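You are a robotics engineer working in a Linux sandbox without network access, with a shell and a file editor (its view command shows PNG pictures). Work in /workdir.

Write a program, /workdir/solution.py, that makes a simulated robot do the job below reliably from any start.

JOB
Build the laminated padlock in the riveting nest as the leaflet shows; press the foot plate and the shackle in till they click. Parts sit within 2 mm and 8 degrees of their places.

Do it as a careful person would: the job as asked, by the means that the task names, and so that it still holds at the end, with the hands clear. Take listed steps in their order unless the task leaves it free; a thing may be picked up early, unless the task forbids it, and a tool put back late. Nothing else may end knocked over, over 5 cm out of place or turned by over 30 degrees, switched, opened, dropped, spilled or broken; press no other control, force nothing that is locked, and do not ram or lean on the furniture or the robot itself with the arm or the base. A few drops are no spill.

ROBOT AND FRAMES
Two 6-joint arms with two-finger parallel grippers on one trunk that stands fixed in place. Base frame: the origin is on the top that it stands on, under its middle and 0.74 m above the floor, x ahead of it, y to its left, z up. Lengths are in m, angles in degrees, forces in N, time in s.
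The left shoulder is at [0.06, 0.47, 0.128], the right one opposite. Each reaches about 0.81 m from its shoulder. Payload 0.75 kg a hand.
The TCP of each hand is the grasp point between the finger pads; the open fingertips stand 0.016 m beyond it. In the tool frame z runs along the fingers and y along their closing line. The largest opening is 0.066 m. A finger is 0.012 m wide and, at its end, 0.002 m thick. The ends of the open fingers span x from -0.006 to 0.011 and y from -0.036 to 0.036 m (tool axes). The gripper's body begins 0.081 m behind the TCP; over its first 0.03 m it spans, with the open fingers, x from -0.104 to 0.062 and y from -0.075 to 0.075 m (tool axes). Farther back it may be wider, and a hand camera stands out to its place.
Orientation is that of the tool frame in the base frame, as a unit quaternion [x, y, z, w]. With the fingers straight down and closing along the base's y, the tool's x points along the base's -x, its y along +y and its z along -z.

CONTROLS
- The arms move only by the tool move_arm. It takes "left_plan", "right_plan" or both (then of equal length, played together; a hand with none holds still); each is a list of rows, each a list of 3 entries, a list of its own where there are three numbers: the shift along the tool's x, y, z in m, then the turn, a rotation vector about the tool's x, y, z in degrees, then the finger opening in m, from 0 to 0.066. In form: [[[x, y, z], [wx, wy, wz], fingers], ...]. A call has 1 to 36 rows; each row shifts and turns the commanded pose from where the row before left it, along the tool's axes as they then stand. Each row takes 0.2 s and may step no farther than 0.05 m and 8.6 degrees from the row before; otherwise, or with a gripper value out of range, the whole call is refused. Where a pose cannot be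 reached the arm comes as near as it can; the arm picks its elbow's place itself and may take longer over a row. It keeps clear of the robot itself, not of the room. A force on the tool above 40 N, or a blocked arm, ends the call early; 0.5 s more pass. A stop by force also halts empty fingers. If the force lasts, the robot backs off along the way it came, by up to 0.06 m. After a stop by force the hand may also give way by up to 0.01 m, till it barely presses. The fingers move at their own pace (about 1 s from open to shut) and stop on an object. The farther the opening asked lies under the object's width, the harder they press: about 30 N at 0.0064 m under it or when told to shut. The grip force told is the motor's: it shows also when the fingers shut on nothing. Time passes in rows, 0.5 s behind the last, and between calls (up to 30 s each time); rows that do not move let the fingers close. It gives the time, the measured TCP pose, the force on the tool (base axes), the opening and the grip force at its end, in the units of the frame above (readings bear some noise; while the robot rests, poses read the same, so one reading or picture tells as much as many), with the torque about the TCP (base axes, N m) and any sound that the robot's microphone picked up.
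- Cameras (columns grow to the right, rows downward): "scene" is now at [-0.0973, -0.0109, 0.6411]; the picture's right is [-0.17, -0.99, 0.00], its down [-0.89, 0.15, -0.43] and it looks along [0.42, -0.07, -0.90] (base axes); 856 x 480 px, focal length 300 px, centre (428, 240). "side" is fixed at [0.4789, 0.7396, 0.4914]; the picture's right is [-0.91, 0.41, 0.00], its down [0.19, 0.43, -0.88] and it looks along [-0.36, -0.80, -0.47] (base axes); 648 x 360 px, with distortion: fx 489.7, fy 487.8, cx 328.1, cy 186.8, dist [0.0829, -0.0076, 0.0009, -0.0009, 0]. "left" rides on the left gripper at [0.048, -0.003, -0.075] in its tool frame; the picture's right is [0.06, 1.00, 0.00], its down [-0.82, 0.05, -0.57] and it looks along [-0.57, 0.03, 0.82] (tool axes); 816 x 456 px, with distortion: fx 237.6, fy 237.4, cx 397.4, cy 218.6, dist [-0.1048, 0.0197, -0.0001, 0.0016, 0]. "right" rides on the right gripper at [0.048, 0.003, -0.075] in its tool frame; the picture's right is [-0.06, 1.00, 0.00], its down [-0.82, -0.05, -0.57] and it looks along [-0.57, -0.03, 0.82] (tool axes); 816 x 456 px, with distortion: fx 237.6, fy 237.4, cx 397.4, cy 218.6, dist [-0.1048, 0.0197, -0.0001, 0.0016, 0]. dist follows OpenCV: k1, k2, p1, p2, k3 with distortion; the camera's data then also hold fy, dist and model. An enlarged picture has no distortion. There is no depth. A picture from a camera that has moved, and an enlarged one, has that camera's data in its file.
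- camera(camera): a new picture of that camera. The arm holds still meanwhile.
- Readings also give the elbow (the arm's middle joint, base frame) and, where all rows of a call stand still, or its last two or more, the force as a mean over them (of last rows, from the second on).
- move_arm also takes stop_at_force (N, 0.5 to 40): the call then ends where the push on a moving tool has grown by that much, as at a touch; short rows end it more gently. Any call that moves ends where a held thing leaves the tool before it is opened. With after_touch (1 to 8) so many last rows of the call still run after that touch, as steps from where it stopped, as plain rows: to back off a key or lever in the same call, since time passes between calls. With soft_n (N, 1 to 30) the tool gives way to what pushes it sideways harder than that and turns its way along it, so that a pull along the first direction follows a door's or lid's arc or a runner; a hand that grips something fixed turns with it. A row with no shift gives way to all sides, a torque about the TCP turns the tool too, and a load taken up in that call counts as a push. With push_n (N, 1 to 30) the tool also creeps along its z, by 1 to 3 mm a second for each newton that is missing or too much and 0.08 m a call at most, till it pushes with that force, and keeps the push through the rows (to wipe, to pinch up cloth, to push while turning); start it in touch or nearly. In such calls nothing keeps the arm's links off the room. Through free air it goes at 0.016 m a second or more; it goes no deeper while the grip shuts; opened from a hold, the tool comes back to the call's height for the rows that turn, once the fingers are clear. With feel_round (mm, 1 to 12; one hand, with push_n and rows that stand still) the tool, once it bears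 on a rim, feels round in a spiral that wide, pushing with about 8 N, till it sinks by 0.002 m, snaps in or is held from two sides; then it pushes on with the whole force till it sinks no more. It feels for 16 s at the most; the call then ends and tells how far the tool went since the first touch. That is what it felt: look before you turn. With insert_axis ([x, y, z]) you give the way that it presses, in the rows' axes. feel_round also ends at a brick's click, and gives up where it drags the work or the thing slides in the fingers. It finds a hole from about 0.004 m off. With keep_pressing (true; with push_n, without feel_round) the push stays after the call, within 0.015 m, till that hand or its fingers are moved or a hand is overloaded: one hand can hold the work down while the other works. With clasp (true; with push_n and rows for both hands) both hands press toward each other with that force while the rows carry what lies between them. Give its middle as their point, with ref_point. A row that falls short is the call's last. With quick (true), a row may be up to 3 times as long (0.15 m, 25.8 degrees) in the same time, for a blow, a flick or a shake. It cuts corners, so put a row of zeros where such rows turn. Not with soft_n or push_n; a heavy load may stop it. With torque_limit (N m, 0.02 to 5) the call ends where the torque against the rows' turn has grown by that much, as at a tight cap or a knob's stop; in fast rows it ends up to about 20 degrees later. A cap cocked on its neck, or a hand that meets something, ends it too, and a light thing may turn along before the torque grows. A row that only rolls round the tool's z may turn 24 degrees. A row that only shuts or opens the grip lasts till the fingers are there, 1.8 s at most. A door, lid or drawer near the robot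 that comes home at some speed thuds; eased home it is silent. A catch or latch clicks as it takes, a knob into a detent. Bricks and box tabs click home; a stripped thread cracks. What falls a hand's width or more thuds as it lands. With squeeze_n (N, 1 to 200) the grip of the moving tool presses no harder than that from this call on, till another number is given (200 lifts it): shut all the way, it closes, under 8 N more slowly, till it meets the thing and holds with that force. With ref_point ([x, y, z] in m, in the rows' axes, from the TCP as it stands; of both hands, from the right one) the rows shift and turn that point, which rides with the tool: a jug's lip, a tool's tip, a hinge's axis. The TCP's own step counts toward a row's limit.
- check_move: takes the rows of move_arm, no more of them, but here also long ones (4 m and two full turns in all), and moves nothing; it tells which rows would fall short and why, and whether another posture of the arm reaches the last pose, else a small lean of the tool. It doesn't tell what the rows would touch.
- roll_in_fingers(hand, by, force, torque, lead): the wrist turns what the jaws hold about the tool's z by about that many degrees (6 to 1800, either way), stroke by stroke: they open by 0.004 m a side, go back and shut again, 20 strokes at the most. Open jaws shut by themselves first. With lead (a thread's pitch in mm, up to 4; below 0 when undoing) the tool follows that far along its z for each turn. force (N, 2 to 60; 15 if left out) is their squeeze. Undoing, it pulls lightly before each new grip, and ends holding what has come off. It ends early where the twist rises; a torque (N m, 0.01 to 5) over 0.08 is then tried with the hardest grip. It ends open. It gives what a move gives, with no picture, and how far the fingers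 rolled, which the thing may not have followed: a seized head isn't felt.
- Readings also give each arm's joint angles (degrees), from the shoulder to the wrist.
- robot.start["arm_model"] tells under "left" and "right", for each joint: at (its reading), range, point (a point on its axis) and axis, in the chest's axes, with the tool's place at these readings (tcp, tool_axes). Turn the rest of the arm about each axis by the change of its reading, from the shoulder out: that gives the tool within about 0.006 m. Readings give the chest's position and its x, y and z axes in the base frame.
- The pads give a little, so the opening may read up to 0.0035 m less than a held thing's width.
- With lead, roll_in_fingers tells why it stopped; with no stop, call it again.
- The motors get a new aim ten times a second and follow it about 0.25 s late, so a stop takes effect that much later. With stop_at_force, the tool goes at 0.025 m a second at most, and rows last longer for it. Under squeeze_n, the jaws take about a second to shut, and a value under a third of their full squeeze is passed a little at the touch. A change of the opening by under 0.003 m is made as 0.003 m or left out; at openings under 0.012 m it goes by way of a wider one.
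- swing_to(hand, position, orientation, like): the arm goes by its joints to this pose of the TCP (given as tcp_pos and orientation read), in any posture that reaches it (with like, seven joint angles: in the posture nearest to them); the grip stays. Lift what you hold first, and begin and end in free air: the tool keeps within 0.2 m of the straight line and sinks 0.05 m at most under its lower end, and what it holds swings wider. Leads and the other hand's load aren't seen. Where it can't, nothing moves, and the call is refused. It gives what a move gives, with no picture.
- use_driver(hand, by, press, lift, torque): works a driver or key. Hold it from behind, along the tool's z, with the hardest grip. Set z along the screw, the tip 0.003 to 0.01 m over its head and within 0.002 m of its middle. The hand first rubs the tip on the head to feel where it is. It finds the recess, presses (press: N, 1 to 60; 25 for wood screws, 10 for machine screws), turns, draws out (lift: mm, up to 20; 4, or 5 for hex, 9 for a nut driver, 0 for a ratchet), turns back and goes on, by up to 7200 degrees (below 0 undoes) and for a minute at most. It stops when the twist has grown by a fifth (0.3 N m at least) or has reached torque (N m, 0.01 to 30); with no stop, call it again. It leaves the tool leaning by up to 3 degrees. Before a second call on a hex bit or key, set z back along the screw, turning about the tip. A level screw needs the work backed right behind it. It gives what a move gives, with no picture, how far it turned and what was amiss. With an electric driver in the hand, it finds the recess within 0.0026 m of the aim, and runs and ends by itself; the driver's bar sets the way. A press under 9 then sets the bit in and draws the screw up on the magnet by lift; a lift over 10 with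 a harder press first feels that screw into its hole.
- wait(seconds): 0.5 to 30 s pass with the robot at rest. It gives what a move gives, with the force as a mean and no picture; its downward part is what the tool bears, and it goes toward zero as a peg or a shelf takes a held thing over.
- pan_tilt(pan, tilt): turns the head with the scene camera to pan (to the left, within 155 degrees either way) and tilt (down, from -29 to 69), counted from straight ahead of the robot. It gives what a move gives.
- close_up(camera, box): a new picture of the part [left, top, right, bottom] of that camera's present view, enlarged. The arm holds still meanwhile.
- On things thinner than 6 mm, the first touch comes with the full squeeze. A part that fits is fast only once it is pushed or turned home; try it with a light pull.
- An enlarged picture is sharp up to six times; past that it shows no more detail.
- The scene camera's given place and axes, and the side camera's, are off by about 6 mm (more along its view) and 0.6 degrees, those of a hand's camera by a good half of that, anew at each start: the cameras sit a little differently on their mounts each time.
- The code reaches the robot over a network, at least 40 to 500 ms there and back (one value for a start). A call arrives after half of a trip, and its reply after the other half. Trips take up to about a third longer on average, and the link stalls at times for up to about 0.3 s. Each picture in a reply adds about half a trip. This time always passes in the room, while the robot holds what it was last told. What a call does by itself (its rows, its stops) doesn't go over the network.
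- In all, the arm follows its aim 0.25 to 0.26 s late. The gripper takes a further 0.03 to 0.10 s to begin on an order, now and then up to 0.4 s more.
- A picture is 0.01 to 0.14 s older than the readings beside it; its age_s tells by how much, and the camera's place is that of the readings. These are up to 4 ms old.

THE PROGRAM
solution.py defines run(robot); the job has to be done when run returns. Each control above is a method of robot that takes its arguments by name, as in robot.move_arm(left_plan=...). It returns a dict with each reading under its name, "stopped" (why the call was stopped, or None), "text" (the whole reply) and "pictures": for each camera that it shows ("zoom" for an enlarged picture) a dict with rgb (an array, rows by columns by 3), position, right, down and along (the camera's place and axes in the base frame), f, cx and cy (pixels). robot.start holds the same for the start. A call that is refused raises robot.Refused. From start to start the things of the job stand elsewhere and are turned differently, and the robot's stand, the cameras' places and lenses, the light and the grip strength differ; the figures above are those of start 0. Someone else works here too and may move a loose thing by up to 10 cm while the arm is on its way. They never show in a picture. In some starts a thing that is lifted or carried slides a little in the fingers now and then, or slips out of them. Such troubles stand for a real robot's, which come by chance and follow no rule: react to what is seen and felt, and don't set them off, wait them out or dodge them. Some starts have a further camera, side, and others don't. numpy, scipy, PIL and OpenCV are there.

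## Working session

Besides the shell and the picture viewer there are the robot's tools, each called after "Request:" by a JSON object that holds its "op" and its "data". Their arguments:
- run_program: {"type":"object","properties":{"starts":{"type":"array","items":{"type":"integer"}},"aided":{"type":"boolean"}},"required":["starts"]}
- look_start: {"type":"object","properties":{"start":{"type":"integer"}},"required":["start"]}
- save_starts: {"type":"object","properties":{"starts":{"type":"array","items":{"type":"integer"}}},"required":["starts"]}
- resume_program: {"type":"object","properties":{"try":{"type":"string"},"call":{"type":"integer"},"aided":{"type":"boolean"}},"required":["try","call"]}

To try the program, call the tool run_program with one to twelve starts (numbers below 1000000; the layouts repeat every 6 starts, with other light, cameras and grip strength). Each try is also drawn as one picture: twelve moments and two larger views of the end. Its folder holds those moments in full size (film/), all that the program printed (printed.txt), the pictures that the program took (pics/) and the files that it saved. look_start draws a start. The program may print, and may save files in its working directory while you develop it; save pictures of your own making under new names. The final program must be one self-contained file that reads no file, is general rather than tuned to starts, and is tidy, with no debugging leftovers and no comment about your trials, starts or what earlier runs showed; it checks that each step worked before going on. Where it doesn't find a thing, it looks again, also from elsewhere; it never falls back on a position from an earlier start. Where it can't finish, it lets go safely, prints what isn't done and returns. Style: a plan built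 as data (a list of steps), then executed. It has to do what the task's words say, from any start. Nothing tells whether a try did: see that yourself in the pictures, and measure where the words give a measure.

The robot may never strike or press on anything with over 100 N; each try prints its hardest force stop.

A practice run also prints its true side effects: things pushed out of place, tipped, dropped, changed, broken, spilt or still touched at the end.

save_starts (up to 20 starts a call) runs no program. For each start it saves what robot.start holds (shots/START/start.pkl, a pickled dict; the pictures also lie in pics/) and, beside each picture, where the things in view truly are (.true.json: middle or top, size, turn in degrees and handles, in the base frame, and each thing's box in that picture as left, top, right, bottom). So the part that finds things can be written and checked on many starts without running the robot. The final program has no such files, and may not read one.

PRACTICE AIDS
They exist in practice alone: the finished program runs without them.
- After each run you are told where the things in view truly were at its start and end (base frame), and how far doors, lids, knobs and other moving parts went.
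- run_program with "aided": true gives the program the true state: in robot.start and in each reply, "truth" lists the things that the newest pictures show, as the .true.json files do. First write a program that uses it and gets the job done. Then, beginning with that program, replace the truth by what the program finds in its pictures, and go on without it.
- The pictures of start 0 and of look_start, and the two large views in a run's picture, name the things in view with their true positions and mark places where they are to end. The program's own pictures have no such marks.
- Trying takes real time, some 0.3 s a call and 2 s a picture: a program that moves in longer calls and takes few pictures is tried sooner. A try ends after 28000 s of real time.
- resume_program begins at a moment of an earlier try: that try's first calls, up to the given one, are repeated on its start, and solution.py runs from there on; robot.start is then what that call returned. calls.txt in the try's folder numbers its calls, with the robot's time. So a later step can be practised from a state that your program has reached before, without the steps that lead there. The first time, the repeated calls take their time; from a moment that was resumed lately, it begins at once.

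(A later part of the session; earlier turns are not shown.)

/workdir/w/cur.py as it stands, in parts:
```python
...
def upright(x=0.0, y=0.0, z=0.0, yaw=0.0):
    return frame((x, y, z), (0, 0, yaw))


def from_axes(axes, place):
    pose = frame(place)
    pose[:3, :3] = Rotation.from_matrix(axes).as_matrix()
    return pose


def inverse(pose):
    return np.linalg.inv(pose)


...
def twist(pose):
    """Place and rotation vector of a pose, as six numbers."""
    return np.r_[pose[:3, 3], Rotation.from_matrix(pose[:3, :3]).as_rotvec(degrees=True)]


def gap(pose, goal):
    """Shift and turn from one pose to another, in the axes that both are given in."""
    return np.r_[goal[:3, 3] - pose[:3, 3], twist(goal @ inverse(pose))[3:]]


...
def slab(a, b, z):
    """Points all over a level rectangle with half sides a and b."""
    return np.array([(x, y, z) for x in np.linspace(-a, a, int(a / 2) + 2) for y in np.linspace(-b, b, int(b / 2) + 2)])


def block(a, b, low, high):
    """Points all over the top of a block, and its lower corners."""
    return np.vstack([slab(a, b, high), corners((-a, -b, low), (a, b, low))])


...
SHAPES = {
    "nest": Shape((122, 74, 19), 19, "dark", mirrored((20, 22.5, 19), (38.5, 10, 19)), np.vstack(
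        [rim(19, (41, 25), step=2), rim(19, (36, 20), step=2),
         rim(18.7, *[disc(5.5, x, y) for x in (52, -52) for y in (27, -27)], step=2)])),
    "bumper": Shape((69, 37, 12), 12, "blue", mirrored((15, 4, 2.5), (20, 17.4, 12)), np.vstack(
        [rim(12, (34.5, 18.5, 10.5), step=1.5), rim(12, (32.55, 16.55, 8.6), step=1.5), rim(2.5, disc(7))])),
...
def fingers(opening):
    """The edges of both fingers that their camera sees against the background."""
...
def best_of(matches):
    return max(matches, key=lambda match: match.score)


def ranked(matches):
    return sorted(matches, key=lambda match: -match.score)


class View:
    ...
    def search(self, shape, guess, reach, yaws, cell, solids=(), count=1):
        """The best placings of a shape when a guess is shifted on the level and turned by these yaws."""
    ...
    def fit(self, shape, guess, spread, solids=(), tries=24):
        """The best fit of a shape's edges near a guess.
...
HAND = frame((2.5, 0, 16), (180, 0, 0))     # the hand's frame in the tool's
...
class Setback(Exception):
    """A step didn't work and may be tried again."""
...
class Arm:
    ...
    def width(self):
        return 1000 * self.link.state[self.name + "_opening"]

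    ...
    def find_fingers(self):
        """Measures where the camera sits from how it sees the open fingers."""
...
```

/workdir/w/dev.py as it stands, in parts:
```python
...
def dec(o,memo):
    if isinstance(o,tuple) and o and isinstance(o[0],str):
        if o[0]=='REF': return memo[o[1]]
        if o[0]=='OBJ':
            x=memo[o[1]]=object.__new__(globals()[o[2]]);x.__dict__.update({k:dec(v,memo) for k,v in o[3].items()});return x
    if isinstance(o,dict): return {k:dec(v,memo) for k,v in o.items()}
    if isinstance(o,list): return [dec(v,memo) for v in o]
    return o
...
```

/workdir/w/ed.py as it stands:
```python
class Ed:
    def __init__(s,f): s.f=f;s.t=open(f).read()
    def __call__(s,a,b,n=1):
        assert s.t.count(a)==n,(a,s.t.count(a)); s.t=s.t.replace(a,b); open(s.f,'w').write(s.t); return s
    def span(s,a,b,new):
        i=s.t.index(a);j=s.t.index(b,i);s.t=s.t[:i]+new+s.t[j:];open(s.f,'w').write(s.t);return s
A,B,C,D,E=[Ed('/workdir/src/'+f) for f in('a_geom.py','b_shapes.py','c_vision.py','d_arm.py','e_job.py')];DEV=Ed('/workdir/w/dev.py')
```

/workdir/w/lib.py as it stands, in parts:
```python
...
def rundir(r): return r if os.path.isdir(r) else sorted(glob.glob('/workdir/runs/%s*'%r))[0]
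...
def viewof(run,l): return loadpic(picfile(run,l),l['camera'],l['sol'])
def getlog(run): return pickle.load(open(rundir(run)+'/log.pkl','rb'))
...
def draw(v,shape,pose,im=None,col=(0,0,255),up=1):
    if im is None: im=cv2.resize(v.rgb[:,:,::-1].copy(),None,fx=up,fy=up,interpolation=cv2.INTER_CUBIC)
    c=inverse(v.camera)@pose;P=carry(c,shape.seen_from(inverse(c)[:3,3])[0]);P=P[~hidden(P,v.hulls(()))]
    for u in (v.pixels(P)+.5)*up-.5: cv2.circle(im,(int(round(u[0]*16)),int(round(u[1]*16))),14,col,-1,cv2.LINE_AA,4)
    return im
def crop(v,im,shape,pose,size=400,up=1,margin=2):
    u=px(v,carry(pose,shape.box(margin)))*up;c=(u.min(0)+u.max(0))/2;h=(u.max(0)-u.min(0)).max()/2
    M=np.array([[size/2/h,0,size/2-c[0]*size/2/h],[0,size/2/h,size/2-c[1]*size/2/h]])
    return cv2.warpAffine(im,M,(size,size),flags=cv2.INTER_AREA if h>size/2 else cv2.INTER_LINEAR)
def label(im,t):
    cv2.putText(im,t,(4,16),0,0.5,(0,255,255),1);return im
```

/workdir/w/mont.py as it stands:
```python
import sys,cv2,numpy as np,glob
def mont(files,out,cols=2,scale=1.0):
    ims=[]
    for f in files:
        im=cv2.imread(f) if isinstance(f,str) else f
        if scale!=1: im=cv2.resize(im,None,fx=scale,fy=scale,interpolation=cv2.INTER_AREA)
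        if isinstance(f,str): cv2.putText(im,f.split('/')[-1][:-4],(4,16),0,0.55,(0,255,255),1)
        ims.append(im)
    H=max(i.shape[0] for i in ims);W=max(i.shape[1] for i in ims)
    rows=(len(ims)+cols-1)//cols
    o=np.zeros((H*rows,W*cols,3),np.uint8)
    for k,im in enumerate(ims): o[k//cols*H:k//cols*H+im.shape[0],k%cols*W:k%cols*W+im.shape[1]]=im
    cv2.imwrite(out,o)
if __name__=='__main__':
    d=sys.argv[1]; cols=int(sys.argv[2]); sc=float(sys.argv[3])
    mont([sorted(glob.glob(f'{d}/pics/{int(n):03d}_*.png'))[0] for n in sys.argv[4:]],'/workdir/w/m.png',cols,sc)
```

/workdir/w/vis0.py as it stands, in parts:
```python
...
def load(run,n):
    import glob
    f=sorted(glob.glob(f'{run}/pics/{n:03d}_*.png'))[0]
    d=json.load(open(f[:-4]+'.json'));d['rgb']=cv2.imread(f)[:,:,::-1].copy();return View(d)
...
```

View /workdir/w/m.png

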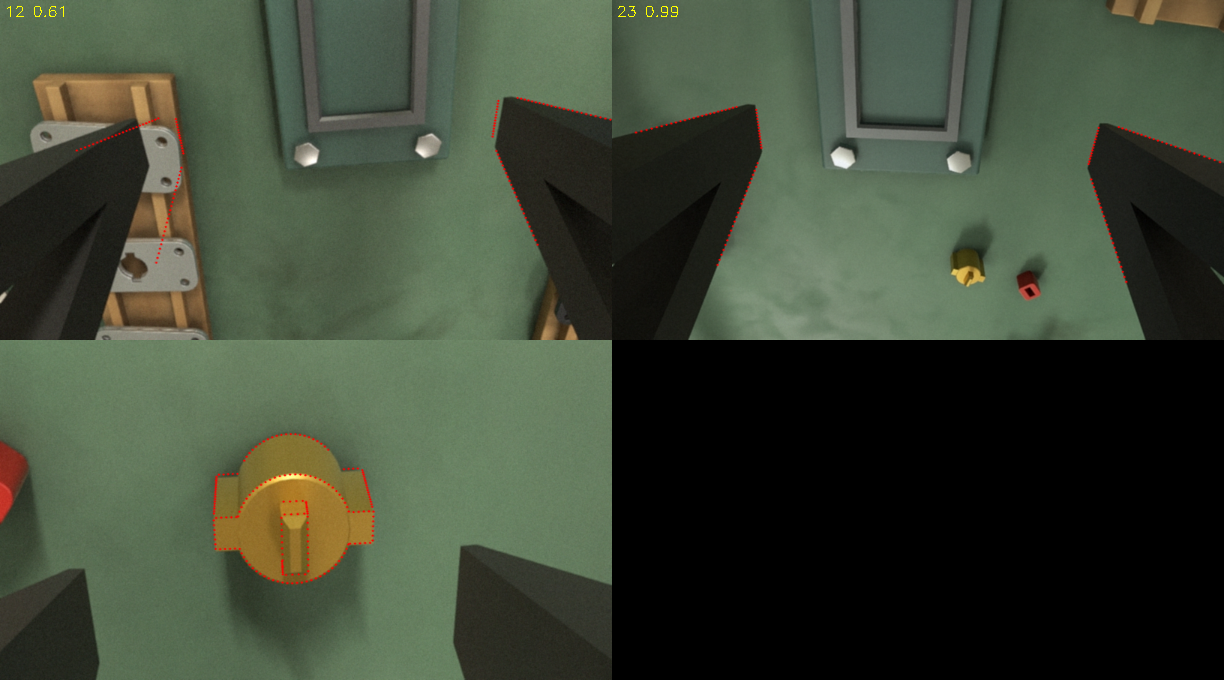

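```bash
cd /workdir && sed -n 43,100p runs/035_start33/trace.txt | grep -v "above\|view_nest" | cut -c1-150; grep -n "TAKE\|SETB\|land" runs/035_start33/trace.txt | tail -12 | cut -c1-150; ls runs/035_start33/film; sed -n 205,216p runs/035_start33/calls.txt | cut -c1-260
```

```text
87   inspect bumper 0.92 [-0.   0.3 -0.3 -0.2  0.   0. ]
87 STEP 3 put foot plate 16.5 t=136 cpu=28
92   sight foot plate 0.28 [-0.9 -1.   0.6 -0.1 -0.2  1.9]
92   sight foot plate 0.79 [ 0.   1.   4.9  0.   0.2 -0.3]
92   sight ('foot plate', '0.79', array([  87.4, -307.5,    0.3]), np.False_)
92 TAKE right foot plate [  87.4 -307.5    0.3] r164 roll-30 lean0 side0 rel0 w 58.4 True doubt 0 room 14
96   sight foot plate 0.85 [-1.4 -0.1  0.8 -0.1 -0.  -0.3]
96   sight ('foot plate', '0.85', array([  88.2, -308.5,    0.5]), np.False_)
99   land [-0.1  0.2  0.3]
106   measure_load foot plate 0.49 [-1.6 -0.6  1.6 -1.5 -0.2 -0.8]
106   measure_load foot plate 0.83 [ 0.6  0.5  0.2  0.1  0.2 -0.8]
106   measure_load (array([ 0.2,  3.7, -0.1,  0.1, -0.1, -0.8]), 56.9)
107   find_seat bumper 0.82 [ 0.2 -0.1  0.1  0.   0.   0.1]
115   land [-0.3 -0.2 -0.2]
123   inspect foot plate 0.81 [ 0.5  0.5  1.6  0.2 -0.1 -0. ]
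123 STEP 4 press foot plate 16.5 t=185 cpu=31
126   land [0.3 0.1 0.1]
129 HEARD snap
131 STEP 5 put bore plate 20.5 t=199 cpu=31
136   sight bore plate 0.23 [-0.6  1.  -0.7 -0.   0.1  1.4]
136   sight bore plate 0.81 [-0.4 -0.1  0.7  0.   0.1  0.7]
136   sight ('bore plate', '0.81', array([315. , 235.7,  18.6]), np.False_)
136 TAKE left bore plate [315.  235.7  18.6] r346 roll41 lean0 side0 rel0 w 32 True doubt 0 room 7
140   sight bore plate 0.90 [ 1.3 -1.   0.6  0.  -0.1  0.1]
140   sight ('bore plate', '0.90', array([316.5, 234.5,  19. ]), np.False_)
147   land [0.4 0.5 0.4]
154   measure_load bore plate 0.87 [-0.5 -0.  -1.  -0.1  0.4 -0.2]
154   measure_load (array([-0.1,  0. , -0.9,  0.1, -0.4, -0.2]), 30.8)
159   land [ 0.1  0.2 -0.4]
167   inspect bore plate 0.89 [ 0.   0.3  0.2 -0.1  0.2  0.3]
167 STEP 6 put bore plate 24.5 t=245 cpu=33
171   sight bore plate 0.25 [-0.9 -0.1  0.  -0.1 -0.1  0.1]
171   sight bore plate 0.81 [-0.4 -0.   0.5 -0.  -0.2  0.2]
171   sight ('bore plate', '0.81', array([309.4, 173.8,  18.4]), np.False_)
171 TAKE left bore plate [309.4 173.8  18.4] r387 roll43 lean0 side0 rel0 w 32 True doubt 0 room 7
175   sight bore plate 0.90 [-0.3  1.2  0.1 -0.  -0.2  0.1]
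175   sight ('bore plate', '0.90', array([309.6, 172.5,  18.4]), np.False_)
178   land [ 0.7 -0.1 -0.5]
185   measure_load bore plate 0.88 [ 0.1  0.  -0.8  0.1 -0.1  0.3]
185   measure_load (array([-0.6,  0. , -0. ,  0.1, -0.1,  0.3]), 30.8)
190   land [ 0.  -0.4 -0.1]
198   inspect bore plate 0.87 [ 0.4 -0.1  0.4 -0.1  0.2  0. ]
441:326   land [0.4 0.2 0.3]
443:331 SETBACK the fingers didn't close on it
522:347 TAKE right core [ 216.7 -119.8    3.5] r383 roll98 lean0 side1 rel0 w 14 False doubt 0 room 33
526:354   land [ 0.4 -0.  -0.4]
528:359 SETBACK the fingers didn't close on it
607:375 TAKE right core [ 218.6 -119.8    3.1] r384 roll6 lean0 side0 rel0 w 19 True doubt 0 room 16
610:382   land [-0.1  0.4  0.1]
612:387 SETBACK the fingers didn't close on it
691:403 TAKE right core [ 216.  -121.4    3.4] r378 roll7 lean0 side0 rel0 w 19 False doubt 4 room 18
695:410   land [ 0.7 -0.1 -0.3]
697:415 SETBACK the fingers didn't close on it
698:415 SETBACK tried too often
00_0s.png
01_43s.png
02_77s.png
03_100s.png
04_139s.png
05_174s.png
06_242s.png
07_301s.png
08_462s.png
09_576s.png
10_809s.png
11_898s.png
205 295.5 s move_arm
206 297.0 s swing_to
207 297.4 s close_up
208 298.9 s move_arm
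209 300.1 s swing_to
210 301.2 s swing_to
211 302.4 s swing_to
212 304.1 s move_arm
213 305.2 s swing_to
214 306.7 s move_arm
215 308.0 s swing_to
216 309.4 s swing_to
```

```bash
cd /workdir/w && python3 - <<'EOF'
from lib import *
L=getlog('035_start33')['log']
n=0
for l in L:
    if l['t']=='call':
        n+=1
        if 203<n<217: r=l['r'];print(n,l['control'],1000*np.array(r.get('right_tcp_pos',[0])),r.get('right_opening'),r.get('right_grip_force'),r.get('right_ft_force'),r.get('heard'))
ims=[cv2.imread('/workdir/runs/035_start33/film/%s.png'%f) for f in('07_301s','11_898s')]
print(ims[0].shape);mont(ims,'m.png',2)
EOF
```

```text
204 swing_to [ 229.  -138.3  154.5] 0.0659 0.0 [1.0, 3.4, 0.3] None
205 move_arm [ 229.3 -138.4  154.5] 0.0347 0.1 [2.1, 5.2, 1.2] None
206 swing_to [ 232.8 -130.1   58.8] 0.0347 0.1 [0.2, 0.6, 3.4] None
207 close_up [0] None None None None
208 move_arm [ 232.8 -130.2   58.6] 0.0347 0.1 [0.7, 1.6, 4.5] None
209 swing_to [ 233.7 -130.7   49.6] 0.0347 0.1 [0.5, 0.1, 3.9] None
210 swing_to [ 233.4 -131.1   35.7] 0.0347 0.1 [-0.2, 0.3, 4.5] None
211 swing_to [ 233.1 -131.1   35.6] 0.0347 0.0 [0.1, 1.6, -0.8] None
212 move_arm [ 232.9 -130.5   36.4] 0.0 25.5 [-0.4, 0.0, -0.6] None
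213 swing_to [ 232.9 -130.5   36.4] 0.0 26.1 [0.1, 0.0, -0.9] None
214 move_arm [ 232.9 -130.5   36.3] 0.0331 0.1 [-1.7, -2.2, -1.0] None
215 swing_to [ 232.5 -131.2   65.9] 0.0331 0.1 [1.2, 0.7, -5.2] None
216 swing_to [ 231.3 -130.9  153.5] 0.0331 0.1 [0.2, 1.0, -5.2] None
(400, 640, 3)
```

View /workdir/w/m.png

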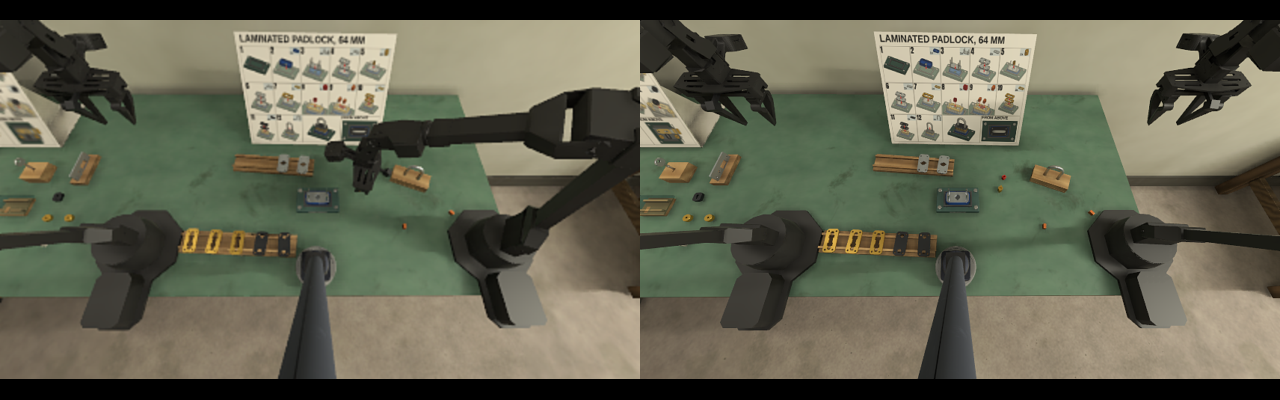

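```bash
cd /workdir/w && cat ../src/[a-e]_*.py > cur.py && python3 - <<'EOF'
from t33 import *
import glob
for d in sorted(glob.glob('/workdir/runs/03[35]_*')):
    r=d.split('/')[-1];L=pickle.load(open(d+'/log.pkl','rb'))
    j0=dec(pickle.loads(L['states'][0][1]),{});j=dec(pickle.loads(L['states'][2][1]),{})
    sc=[l for l in L['log'] if l['t']=='sight' and l['kind']=='fingers']
    print(r,' | '.join('%.2f %s w%.1f'%(s['score'],gap(a0.mount,a.mount),a.width()) for a0,a,s in zip(j0.arms,j.arms,sc)))
EOF
```

```text
033_start18 0.97 [ 3.2 -0.3  1.4 -0.1 -0.5  0.1] w66.0 | 0.95 [-4.9  3.6 -5.1 -0.1 -0.1 -0.5] w66.0
033_start19 0.97 [-2.2 -0.1  0.8 -0.1 -0.3  0.2] w66.0 | 0.76 [-7.4  3.  -6.1  0.3 -0.1  0.2] w66.0
033_start20 0.98 [-1.3 -2.5  0.5 -0.  -0.1  0.4] w65.9 | 0.95 [ 0.   0.   4.5  0.2 -0.2 -0.1] w65.9
033_start21 0.98 [ 2.1  0.8  1.5 -0.1 -0.3  0.1] w65.9 | 0.98 [-1.8  1.6  1.4 -0.1 -0.1 -0.2] w65.9
033_start22 0.98 [ 1.7 -0.6  0.7 -0.1 -0.1 -0.2] w65.9 | 0.96 [-3.3  2.1  2.4  0.2 -0.1 -0.1] w65.9
033_start23 0.97 [ 1.2 -3.1 -1.1 -0.2 -0.2 -0. ] w66.0 | 0.97 [-2.5  2.2 -4.9  0.4 -0.3  0.1] w66.0
033_start24 0.98 [ 0.5 -1.1 -1.6 -0.2 -0.  -0.1] w66.1 | 0.97 [ 2.9 -1.1  1.9  0.1  0.1 -0. ] w66.1
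033_start25 0.98 [ 2.1  1.4  5.  -0.1 -0.2 -0. ] w65.9 | 0.96 [-5.3 -3.8 -2.5  0.3  0.1  0.2] w65.9
033_start26 0.98 [ 3.6 -3.5  5.   0.  -0.2  0.2] w66.0 | 0.94 [ 0.4 -0.7  4.1 -0.  -0.4 -0.4] w66.0
033_start27 0.96 [-1.  -1.9  6.4 -0.4 -0.1 -0.3] w66.1 | 0.98 [ 3.  -1.6 11.8  0.1 -0.1 -0.3] w66.1
033_start28 0.97 [ 2.2  1.1  1.1 -0.2 -0.1  0.3] w65.9 | 0.96 [-6.  -1.8 -6.2  0.3  0.  -0.3] w65.9
033_start29 0.97 [-3.6  0.8  0.1 -0.  -0.1  0.4] w66.0 | 0.97 [-5.2 -7.  -2.5  0.4 -0.3  0.2] w66.0
035_start30 0.99 [-6.5 -1.   0.2 -0.   0.   0.2] w65.9 | 0.97 [-0.2 -0.5 -4.  -0.1 -0.1 -0.3] w65.9
035_start33 0.61 [ 0.1  1.6  1.6 -0.1 -0.2 -0.1] w65.9 | 0.99 [ 2.5  6.4  8.9  0.  -0.  -0. ] w65.9
035_start34 0.98 [-4.2  0.4 -1.8  0.2  0.   0. ] w65.9 | 0.97 [-1.2 -1.8  5.1  0.1  0.1 -0. ] w65.9
```

```bash
cd /workdir/w && cat > t43.py <<'EOF'
from lib import *
import time
for d in sorted(glob.glob('/workdir/runs/03[35]_*')):
    L=getlog(d);out=[]
    for l in L['log']:
        if l['t']=='sight' and l['kind']=='fingers':
            v=viewof(d,l);v.solids=[];S=fingers(65.9)
            # nominal hand pose
            name='right' if not out else 'left'
            calls=[c for c in L['log'] if c['t']=='call'][:l['n']]
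            r=[c['r'] for c in calls if name+'_tcp_pos' in c['r']][-1]
            hand=from_axes(Rotation.from_quat(r[name+'_orientation']).as_matrix(),1000*np.array(r[name+'_tcp_pos']))@HAND
            t=time.time()
            rough=ranked(f for z in range(-16,17,2) for f in v.search(S,hand@upright(z=z),13,[0],0.5))
            m=best_of(v.fit(S,f.pose,(2,2,2,.7,.7,.7),tries=12) for f in rough[:6])
            out.append('%.2f->%.2f %s %s %.1fs'%(l['score'],m.score,twist(inverse(hand)@m.pose)[:3],np.round(twist(inverse(l['pose'])@m.pose)[:3],1),time.time()-t))
    print(d[-7:],' | '.join(out))
EOF
python3 t43.py
```

```text
start18 0.97->0.97 [ 4.79 -3.86  5.3 ] [0.1 0.  0.1] 0.7s | 0.95->0.96 [-3.88  0.5  -0.86] [0.1 0.  0.2] 0.7s
start19 0.97->0.97 [ 7.32 -3.29  6.35] [0.1 0.  0.1] 0.7s | 0.76->0.95 [2.38 0.98 1.35] [0.6 0.6 1.9] 0.8s
start20 0.98->0.98 [-0.31 -0.53 -4.34] [ 0. -0. -0.] 0.7s | 0.95->0.95 [ 1.1   2.84 -0.4 ] [-0. -0. -0.] 0.7s
start21 0.98->0.98 [ 1.56 -1.63 -1.34] [-0.  0.  0.] 0.7s | 0.98->0.98 [-2.5  -0.55 -1.29] [ 0.  0. -0.] 0.7s
start22 0.98->0.97 [ 3.26 -2.48 -2.32] [0. 0. 0.] 0.7s | 0.96->0.96 [-1.95  0.52 -0.56] [-0. -0. -0.] 0.7s
start23 0.97->0.97 [ 2.2  -2.76  5.26] [0.1 0.  0.2] 0.7s | 0.97->0.97 [-1.5   3.37  1.39] [ 0.1 -0.   0.1] 0.7s
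start24 0.98->0.99 [-2.6   0.77 -1.65] [ 0.1 -0.   0.3] 0.7s | 0.97->0.97 [-0.39  1.42  1.92] [0.1 0.  0.3] 0.7s
start25 0.98->0.98 [5.54 3.6  2.34] [-0. -0.  0.] 0.8s | 0.96->0.96 [-2.38 -1.31 -4.92] [-0.  0. -0.] 0.7s
start26 0.98->0.98 [-1.01  0.43 -3.6 ] [ 0.1 -0.   0.2] 0.7s | 0.94->0.94 [-3.86  3.6  -4.7 ] [ 0.1 -0.   0.2] 0.7s
start27 0.96->0.98 [ -3.16   1.29 -11.45] [ 0.1 -0.   0.3] 0.7s | 0.98->0.98 [ 0.92  2.36 -6.04] [0.1 0.  0.3] 0.7s
start28 0.97->0.97 [5.97 1.16 6.16] [-0.  0.  0.] 0.7s | 0.96->0.96 [-2.5  -0.64 -0.98] [-0.  0. -0.] 0.7s
start29 0.97->0.98 [4.94 6.56 2.87] [ 0.1 -0.   0.2] 0.7s | 0.97->0.97 [ 3.49 -0.45  0.1 ] [0.1 0.  0.1] 0.7s
start30 0.99->0.99 [0.02 0.43 4.06] [-0.  0. -0.] 0.7s | 0.97->0.97 [ 6.51  1.19 -0.17] [-0. -0.  0.] 0.7s
start33 0.61->0.98 [ 2.4  -2.8   2.98] [ 4.9  3.6 11.9] 0.7s | 0.99->0.99 [-0.38 -1.48 -1.42] [-0. -0.  0.] 0.7s
start34 0.98->0.99 [ 1.33  1.69 -5.09] [ 0. -0.  0.] 0.7s | 0.97->0.97 [ 4.17 -0.59  1.79] [ 0. -0. -0.] 0.7s
```

```bash
cd /workdir/w && python3 - <<'EOF'
from ed import *
D('''        rough = best_of(view.search(shape, hand @ upright(z=z), 9, [0], 0.5)[0] for z in range(-8, 9, 2))
        match = view.fit(shape, rough.pose, (2, 2, 2, 0.7, 0.7, 0.7), tries=12)
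        if match.score > 0.4:
            self.mount = inverse(match.pose) @ view.camera
        return match.score > 0.4
''','''        rough = ranked(view.search(shape, hand @ upright(z=z), 13, [0], 0.5)[0] for z in range(-16, 17, 2))
        match = best_of(view.fit(shape, found.pose, (2, 2, 2, 0.7, 0.7, 0.7), tries=12) for found in rough[:6])
        if match.score < 0.85:
            raise Setback("the camera doesn't make out the fingers")
        self.mount = inverse(match.pose) @ view.camera
''')
E('''                    if not arm.find_fingers():
                        raise Setback("the camera doesn't see the fingers")
''','''                    arm.find_fingers()
''')
E("goal = upright(nest[0, 3] + x, nest[1, 3] + y * arm.side, z,","goal = upright(nest[0, 3] + x + 8 * attempt, nest[1, 3] + y * arm.side, z,")
B('''        return np.vstack([self.edges[:, :3], slab(a / 2 - 2, b / 2 - 2, self.level)])''','''        return np.vstack([self.edges[:, :3], block(a / 2 - 2, b / 2 - 2, 0, self.level)])''')
DEV("in('locate','<listcomp>','<genexpr>','g')","in('locate','<listcomp>','<genexpr>','g','ranked','best_of')")
EOF
cd ..; grep -v "ranked\|  above\|view_nest\|confirm" runs/035_start30/trace.txt | awk '$1>=440 && $1<=760' | cut -c1-150 | grep -v "sight [a-z ]* 0\.\|measure_load [a-z]"
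```

```text
442   inspect dog 0.71 [ 0.1 -0.5  2.8  0.1  0.3  0.1]
446   hunt dog 0.75 [ 0.4 -0.3  0.7 -0.3  2.5  0.3]
446   hunt dog 0.69 [ 0.  -0.1 -0.3 -0.5  0.1  1.9]
449   hunt dog 0.53 [ 1.2 -1.2 -0.7 -0.1  1.5 -0.4]
449   hunt dog 0.76 [ 0.2 -0.2 -1.3 -0.1 -0.3  0.9]
449   hunt ('dog', array([108.1,  21. ,  27.8]), 'tilt 5')
449 TAKE right dog [108.1  21.   27.8] r492 roll4 lean-5 side0 rel10 w 14 False doubt 0 room -2
453   sight ('dog', '0.87', array([111.7,  21.9,  26.8]), True)
462   land [-1.5 -0.6  9.3]
462 SETBACK the fingers don't get down beside it
471   inspect dog 0.82 [ 0.1 -0.2 -0.4 -0.1 -0.  -0.2]
471 STEP 13 put dog 36.5 t=543 cpu=102
475   sight ('dog', '0.74', array([161.6, 305.7,  -0.2]), np.False_)
475 TAKE left dog [161.6 305.7  -0.2] r192 roll-50 lean0 side0 rel0 w 14 True doubt 0 room 15
479   sight ('dog', '0.78', array([161. , 306. ,   0.5]), np.False_)
482   land [-0.3  0.1 -0.1]
489   measure_load (array([ 0.7, -0. , -0.5,  0. , -0.8,  0. ]), 12.9)
490   find_seat latch plate 0.83 [-0.  -0.1  0.4  0.   0.  -0.2]
496   land [0.1 0.1 0. ]
503   inspect dog 0.79 [ 0.3  0.4 -0.2 -0.6  0.5 -0.1]
503 STEP 14 put latch plate 40.5 t=575 cpu=105
514   land [-0.2  0.3  0.3]
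518   shake ((1.5,), {})
526   sight ('latch plate', '0.87', array([ 253.2, -193.7,   18.5]), np.False_)
526 TAKE right latch plate [ 253.2 -193.7   18.5] r337 roll-47 lean0 side0 rel0 w 32 True doubt 0 room 7
530   sight ('latch plate', '0.88', array([ 253.3, -193.7,   18.4]), np.False_)
537   land [ 0.3  0.1 -0.5]
544   measure_load (array([-0.3,  0. ,  0.4, -0.3,  0.1, -0.2]), 30.8)
549   land [ 0.3 -0.2  0.1]
552   shake ((1.5,), {})
558   inspect latch plate 0.80 [ 0.1 -0.3  1.1  0.2  0.3 -0. ]
558 STEP 15 put latch plate 44.5 t=632 cpu=107
562   sight ('latch plate', '0.87', array([ 243.3, -131.9,   18.7]), np.False_)
562 TAKE right latch plate [ 243.3 -131.9   18.7] r384 roll-50 lean0 side0 rel0 w 32 True doubt 0 room 7
566   sight ('latch plate', '0.89', array([ 243.3, -132.7,   18.3]), np.False_)
571   land [-0.4  0.1  0.2]
576 STOPPED stopped (right hand): the held thing left the tool; the commanded pose is now the measured one
576 HEARD thud
577 SETBACK it slipped out of the fingers
586   inspect latch plate 0.82 [ 0.1 -0.4 -2.8 -0.1 -0.3  0.1]
590   hunt latch plate 0.21 [ 0.1  0.9 -0.2 -0.1 -0.7 -0.3]
590   hunt latch plate 0.26 [-0.5  0.   1.2 -0.2  0.3  0.8]
592   hunt latch plate 0.21 [ 2.  -0.2  0.7  0.   0.3  0.3]
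592   hunt latch plate 0.22 [-0.5  0.5  0.1  0.3 -0.1 -0.7]
592   hunt ('latch plate', array([161.7, -91.7,   1.7]), 'tilt 1')
592 TAKE left latch plate [161.7 -91.7   1.7] r570 roll3 lean0 side1 rel0 w 32 True doubt 0 room 6
596   sight ('latch plate', '0.87', array([162.7, -92.5,   1.1]), True)
603   land [-0.3 -0.1  0.5]
610   measure_load (array([ 1.3, -0.1, -1.8, -0.2, -0.3, -0. ]), 30.8)
613   land [-0.3  0.4 -0.4]
621   inspect latch plate 0.84 [-0.1  0.1  1.   0.1 -0.1 -0.1]
621 STEP 16 put shackle plate 48.5 t=746 cpu=164
626   sight ('shackle plate', '0.89', array([233.5, -70.9,  17.7]), np.False_)
626 TAKE right shackle plate [233.5 -70.9  17.7] r435 roll-59 lean0 side0 rel0 w 32 True doubt 0 room 6
630   sight ('shackle plate', '0.84', array([233.5, -71.5,  18.1]), np.False_)
633   land [0.4 0.4 0.1]
640   measure_load (array([-0.2,  0. ,  0.3, -0.3,  0. , -0.2]), 30.8)
643   land [-0.2 -0.6 -0.1]
651   inspect shackle plate 0.73 [-0.  -0.5  0.9  0.1  0.4 -0.3]
651 STEP 17 put shackle plate 52.5 t=774 cpu=166
655   sight ('shackle plate', '0.87', array([224.6,  -9. ,  17.8]), np.False_)
655 TAKE right shackle plate [224.6  -9.   17.8] r489 roll-58 lean0 side0 rel0 w 32 True doubt 0 room 6
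659   sight ('shackle plate', '0.85', array([224.4,  -9.6,  18.2]), np.False_)
662   land [ 0.3 -0.  -0.2]
667 STOPPED stopped (right hand): the held thing left the tool; the commanded pose is now the measured one
668 SETBACK it slipped out of the fingers
677   inspect shackle plate 0.76 [-0.  -0.2 -3.1  0.3  0.2  0.6]
681   hunt shackle plate 0.18 [-0.9  1.1 -0.  -0.3 -0.2  0.6]
681   hunt shackle plate 0.20 [-1.1  1.4 -0.  -0.4 -0.1  0.5]
683   hunt shackle plate 0.22 [ 0.8  1.5 -0.8  0.   0.1  0. ]
683   hunt shackle plate 0.32 [ 0.2  0.8 -1.3 -0.4  0.5 -0. ]
685   hunt shackle plate 0.17 [-0.5  1.   0.6 -0.6  0.3 -0.3]
685   hunt shackle plate 0.18 [-0.9 -0.7  0.1  0.2  0.2  0.2]
685   hunt ('shackle plate', array([110.5,   4.8,  47.3]), 'tilt 4')
685 TAKE left shackle plate [110.5   4.8  47.3] r467 roll-5 lean4 side1 rel0 w 32 True doubt 0 room 7
689   sight ('shackle plate', '0.76', array([109.9,   5.6,  49.5]), True)
698   land [ 0.3 -0.1  0. ]
705   measure_load (array([-1.1, -0. , -0.3, -0.6,  0. ,  0.1]), 30.8)
708   land [-0.4  0.2  0.1]
716   inspect shackle plate 0.76 [ 0.5  0.3 -3.3 -0.   0.3 -0.1]
716 SETBACK it doesn't sit in its place
725   inspect shackle plate 0.75 [ 0.4  0.2 -3.3  0.1  0.3 -0.3]
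729   hunt shackle plate 0.73 [ 0.2 -0.4 -1.8 -0.5  1.2  0.3]
729   hunt shackle plate 0.73 [ 0.2  0.6 -1.8 -0.6  1.2  0.3]
732   hunt shackle plate 0.85 [ 0.9  0.3 -3.2  1.   0.6 -0.1]
734   hunt shackle plate 0.80 [ 0.8  0.2 -2.9  1.2 -0.6  0.2]
736   hunt shackle plate 0.67 [ 1.2 -0.4 -3.2 -0.4 -0.8 -0.4]
736   hunt shackle plate 0.66 [ 0.4  0.5 -2.5 -0.6 -0.7 -0.5]
736   hunt ('shackle plate', array([108.9,   6.6,  49.6]), 'tilt 4')
736 TAKE right shackle plate [108.9   6.6  49.6] r479 roll5 lean-1 side-3 rel0 w 32 True doubt 0 room 6
740   sight ('shackle plate', '0.71', array([109.6,   5.9,  49.4]), True)
745   land [ 0.2 -0.5  0. ]
752   measure_load (array([-0.7,  0. , -0.7, -0.5,  0.7, -0.4]), 30.8)
755   land [ 0.2 -0.3 -0.7]
```

```bash
cd /workdir && awk '$1>=425 && $1<=442' runs/035_start30/trace.txt | cut -c1-120; cd w; python3 - <<'EOF'
from lib import *
run=rundir('035_start30');L=getlog(run)['log'];n=0
for l in L:
    if l['t']=='call':
        n+=1
        if n in (573,574,575,576,664,665,666,667): print(n,l['control'],l['r']['clock'],1000*np.array(l['r']['right_tcp_pos']),l['r']['right_opening'])
ims=[]
for n,k in ((442,'dog'),(471,'dog'),(453,'dog')):
    l=max((l for l in L if l['t']=='sight' and l['n']==n and l['kind']==k),key=lambda l:l['score']);v=viewof(run,l)
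    ims.append(label(crop(v,draw(v,SHAPES[k],l['pose'],up=3),SHAPES[k],l['pose'],400,3,5),'%d %.2f'%(n,l['score'])))
for n in (681,683,685):
    l=[l for l in L if l['t']=='sight' and l['n']==n][0];v=viewof(run,l);im=np.zeros((400,400,3),np.uint8);x=cv2.resize(v.rgb[:,:,::-1],(400,224));im[:224]=x;ims.append(im)
mont(ims,'m.png',3)
EOF
```

```text
426   land [ 0.2 -0.1 -1. ]
427   above [ 0.5  0.2 -0.7  0.1 -0.4  0.2]
427   above [ 0.5  0.2 -0.7  0.1 -0.4  0.2]
427   above [ 0.5  0.2 -0.7  0.1 -0.4  0.2]
433   view_nest nest 0.92 [-0.3  0.1 -0.1 -0.  -0.   0.1]
433   inspect dog 0.88 [ 0.2 -0.4 -2.3  0.4  0.1 -0.1]
433 SETBACK it doesn't sit in its place
442   view_nest nest 0.92 [ 0.2  0.1 -0.3 -0.  -0.  -0. ]
442   inspect dog 0.71 [ 0.1 -0.5  2.8  0.1  0.3  0.1]
573 move_arm 645.9 [ 240.6 -132.8   35.6] 0.0308
574 swing_to 646.8 [ 240.7 -132.6   60.3] 0.0308
575 swing_to 647.9 [ 239.4 -132.1  147.2] 0.0308
576 swing_to 649.4 [163.7 -30.7 147.8] 0.0
664 move_arm 786.2 [220.3 -10.9  34.5] 0.0308
665 swing_to 787.1 [220.  -11.2  57.8] 0.0308
666 swing_to 788.2 [219.8 -11.4 146.2] 0.0308
667 swing_to 789.8 [133.8   2.9 147.2] 0.0
```

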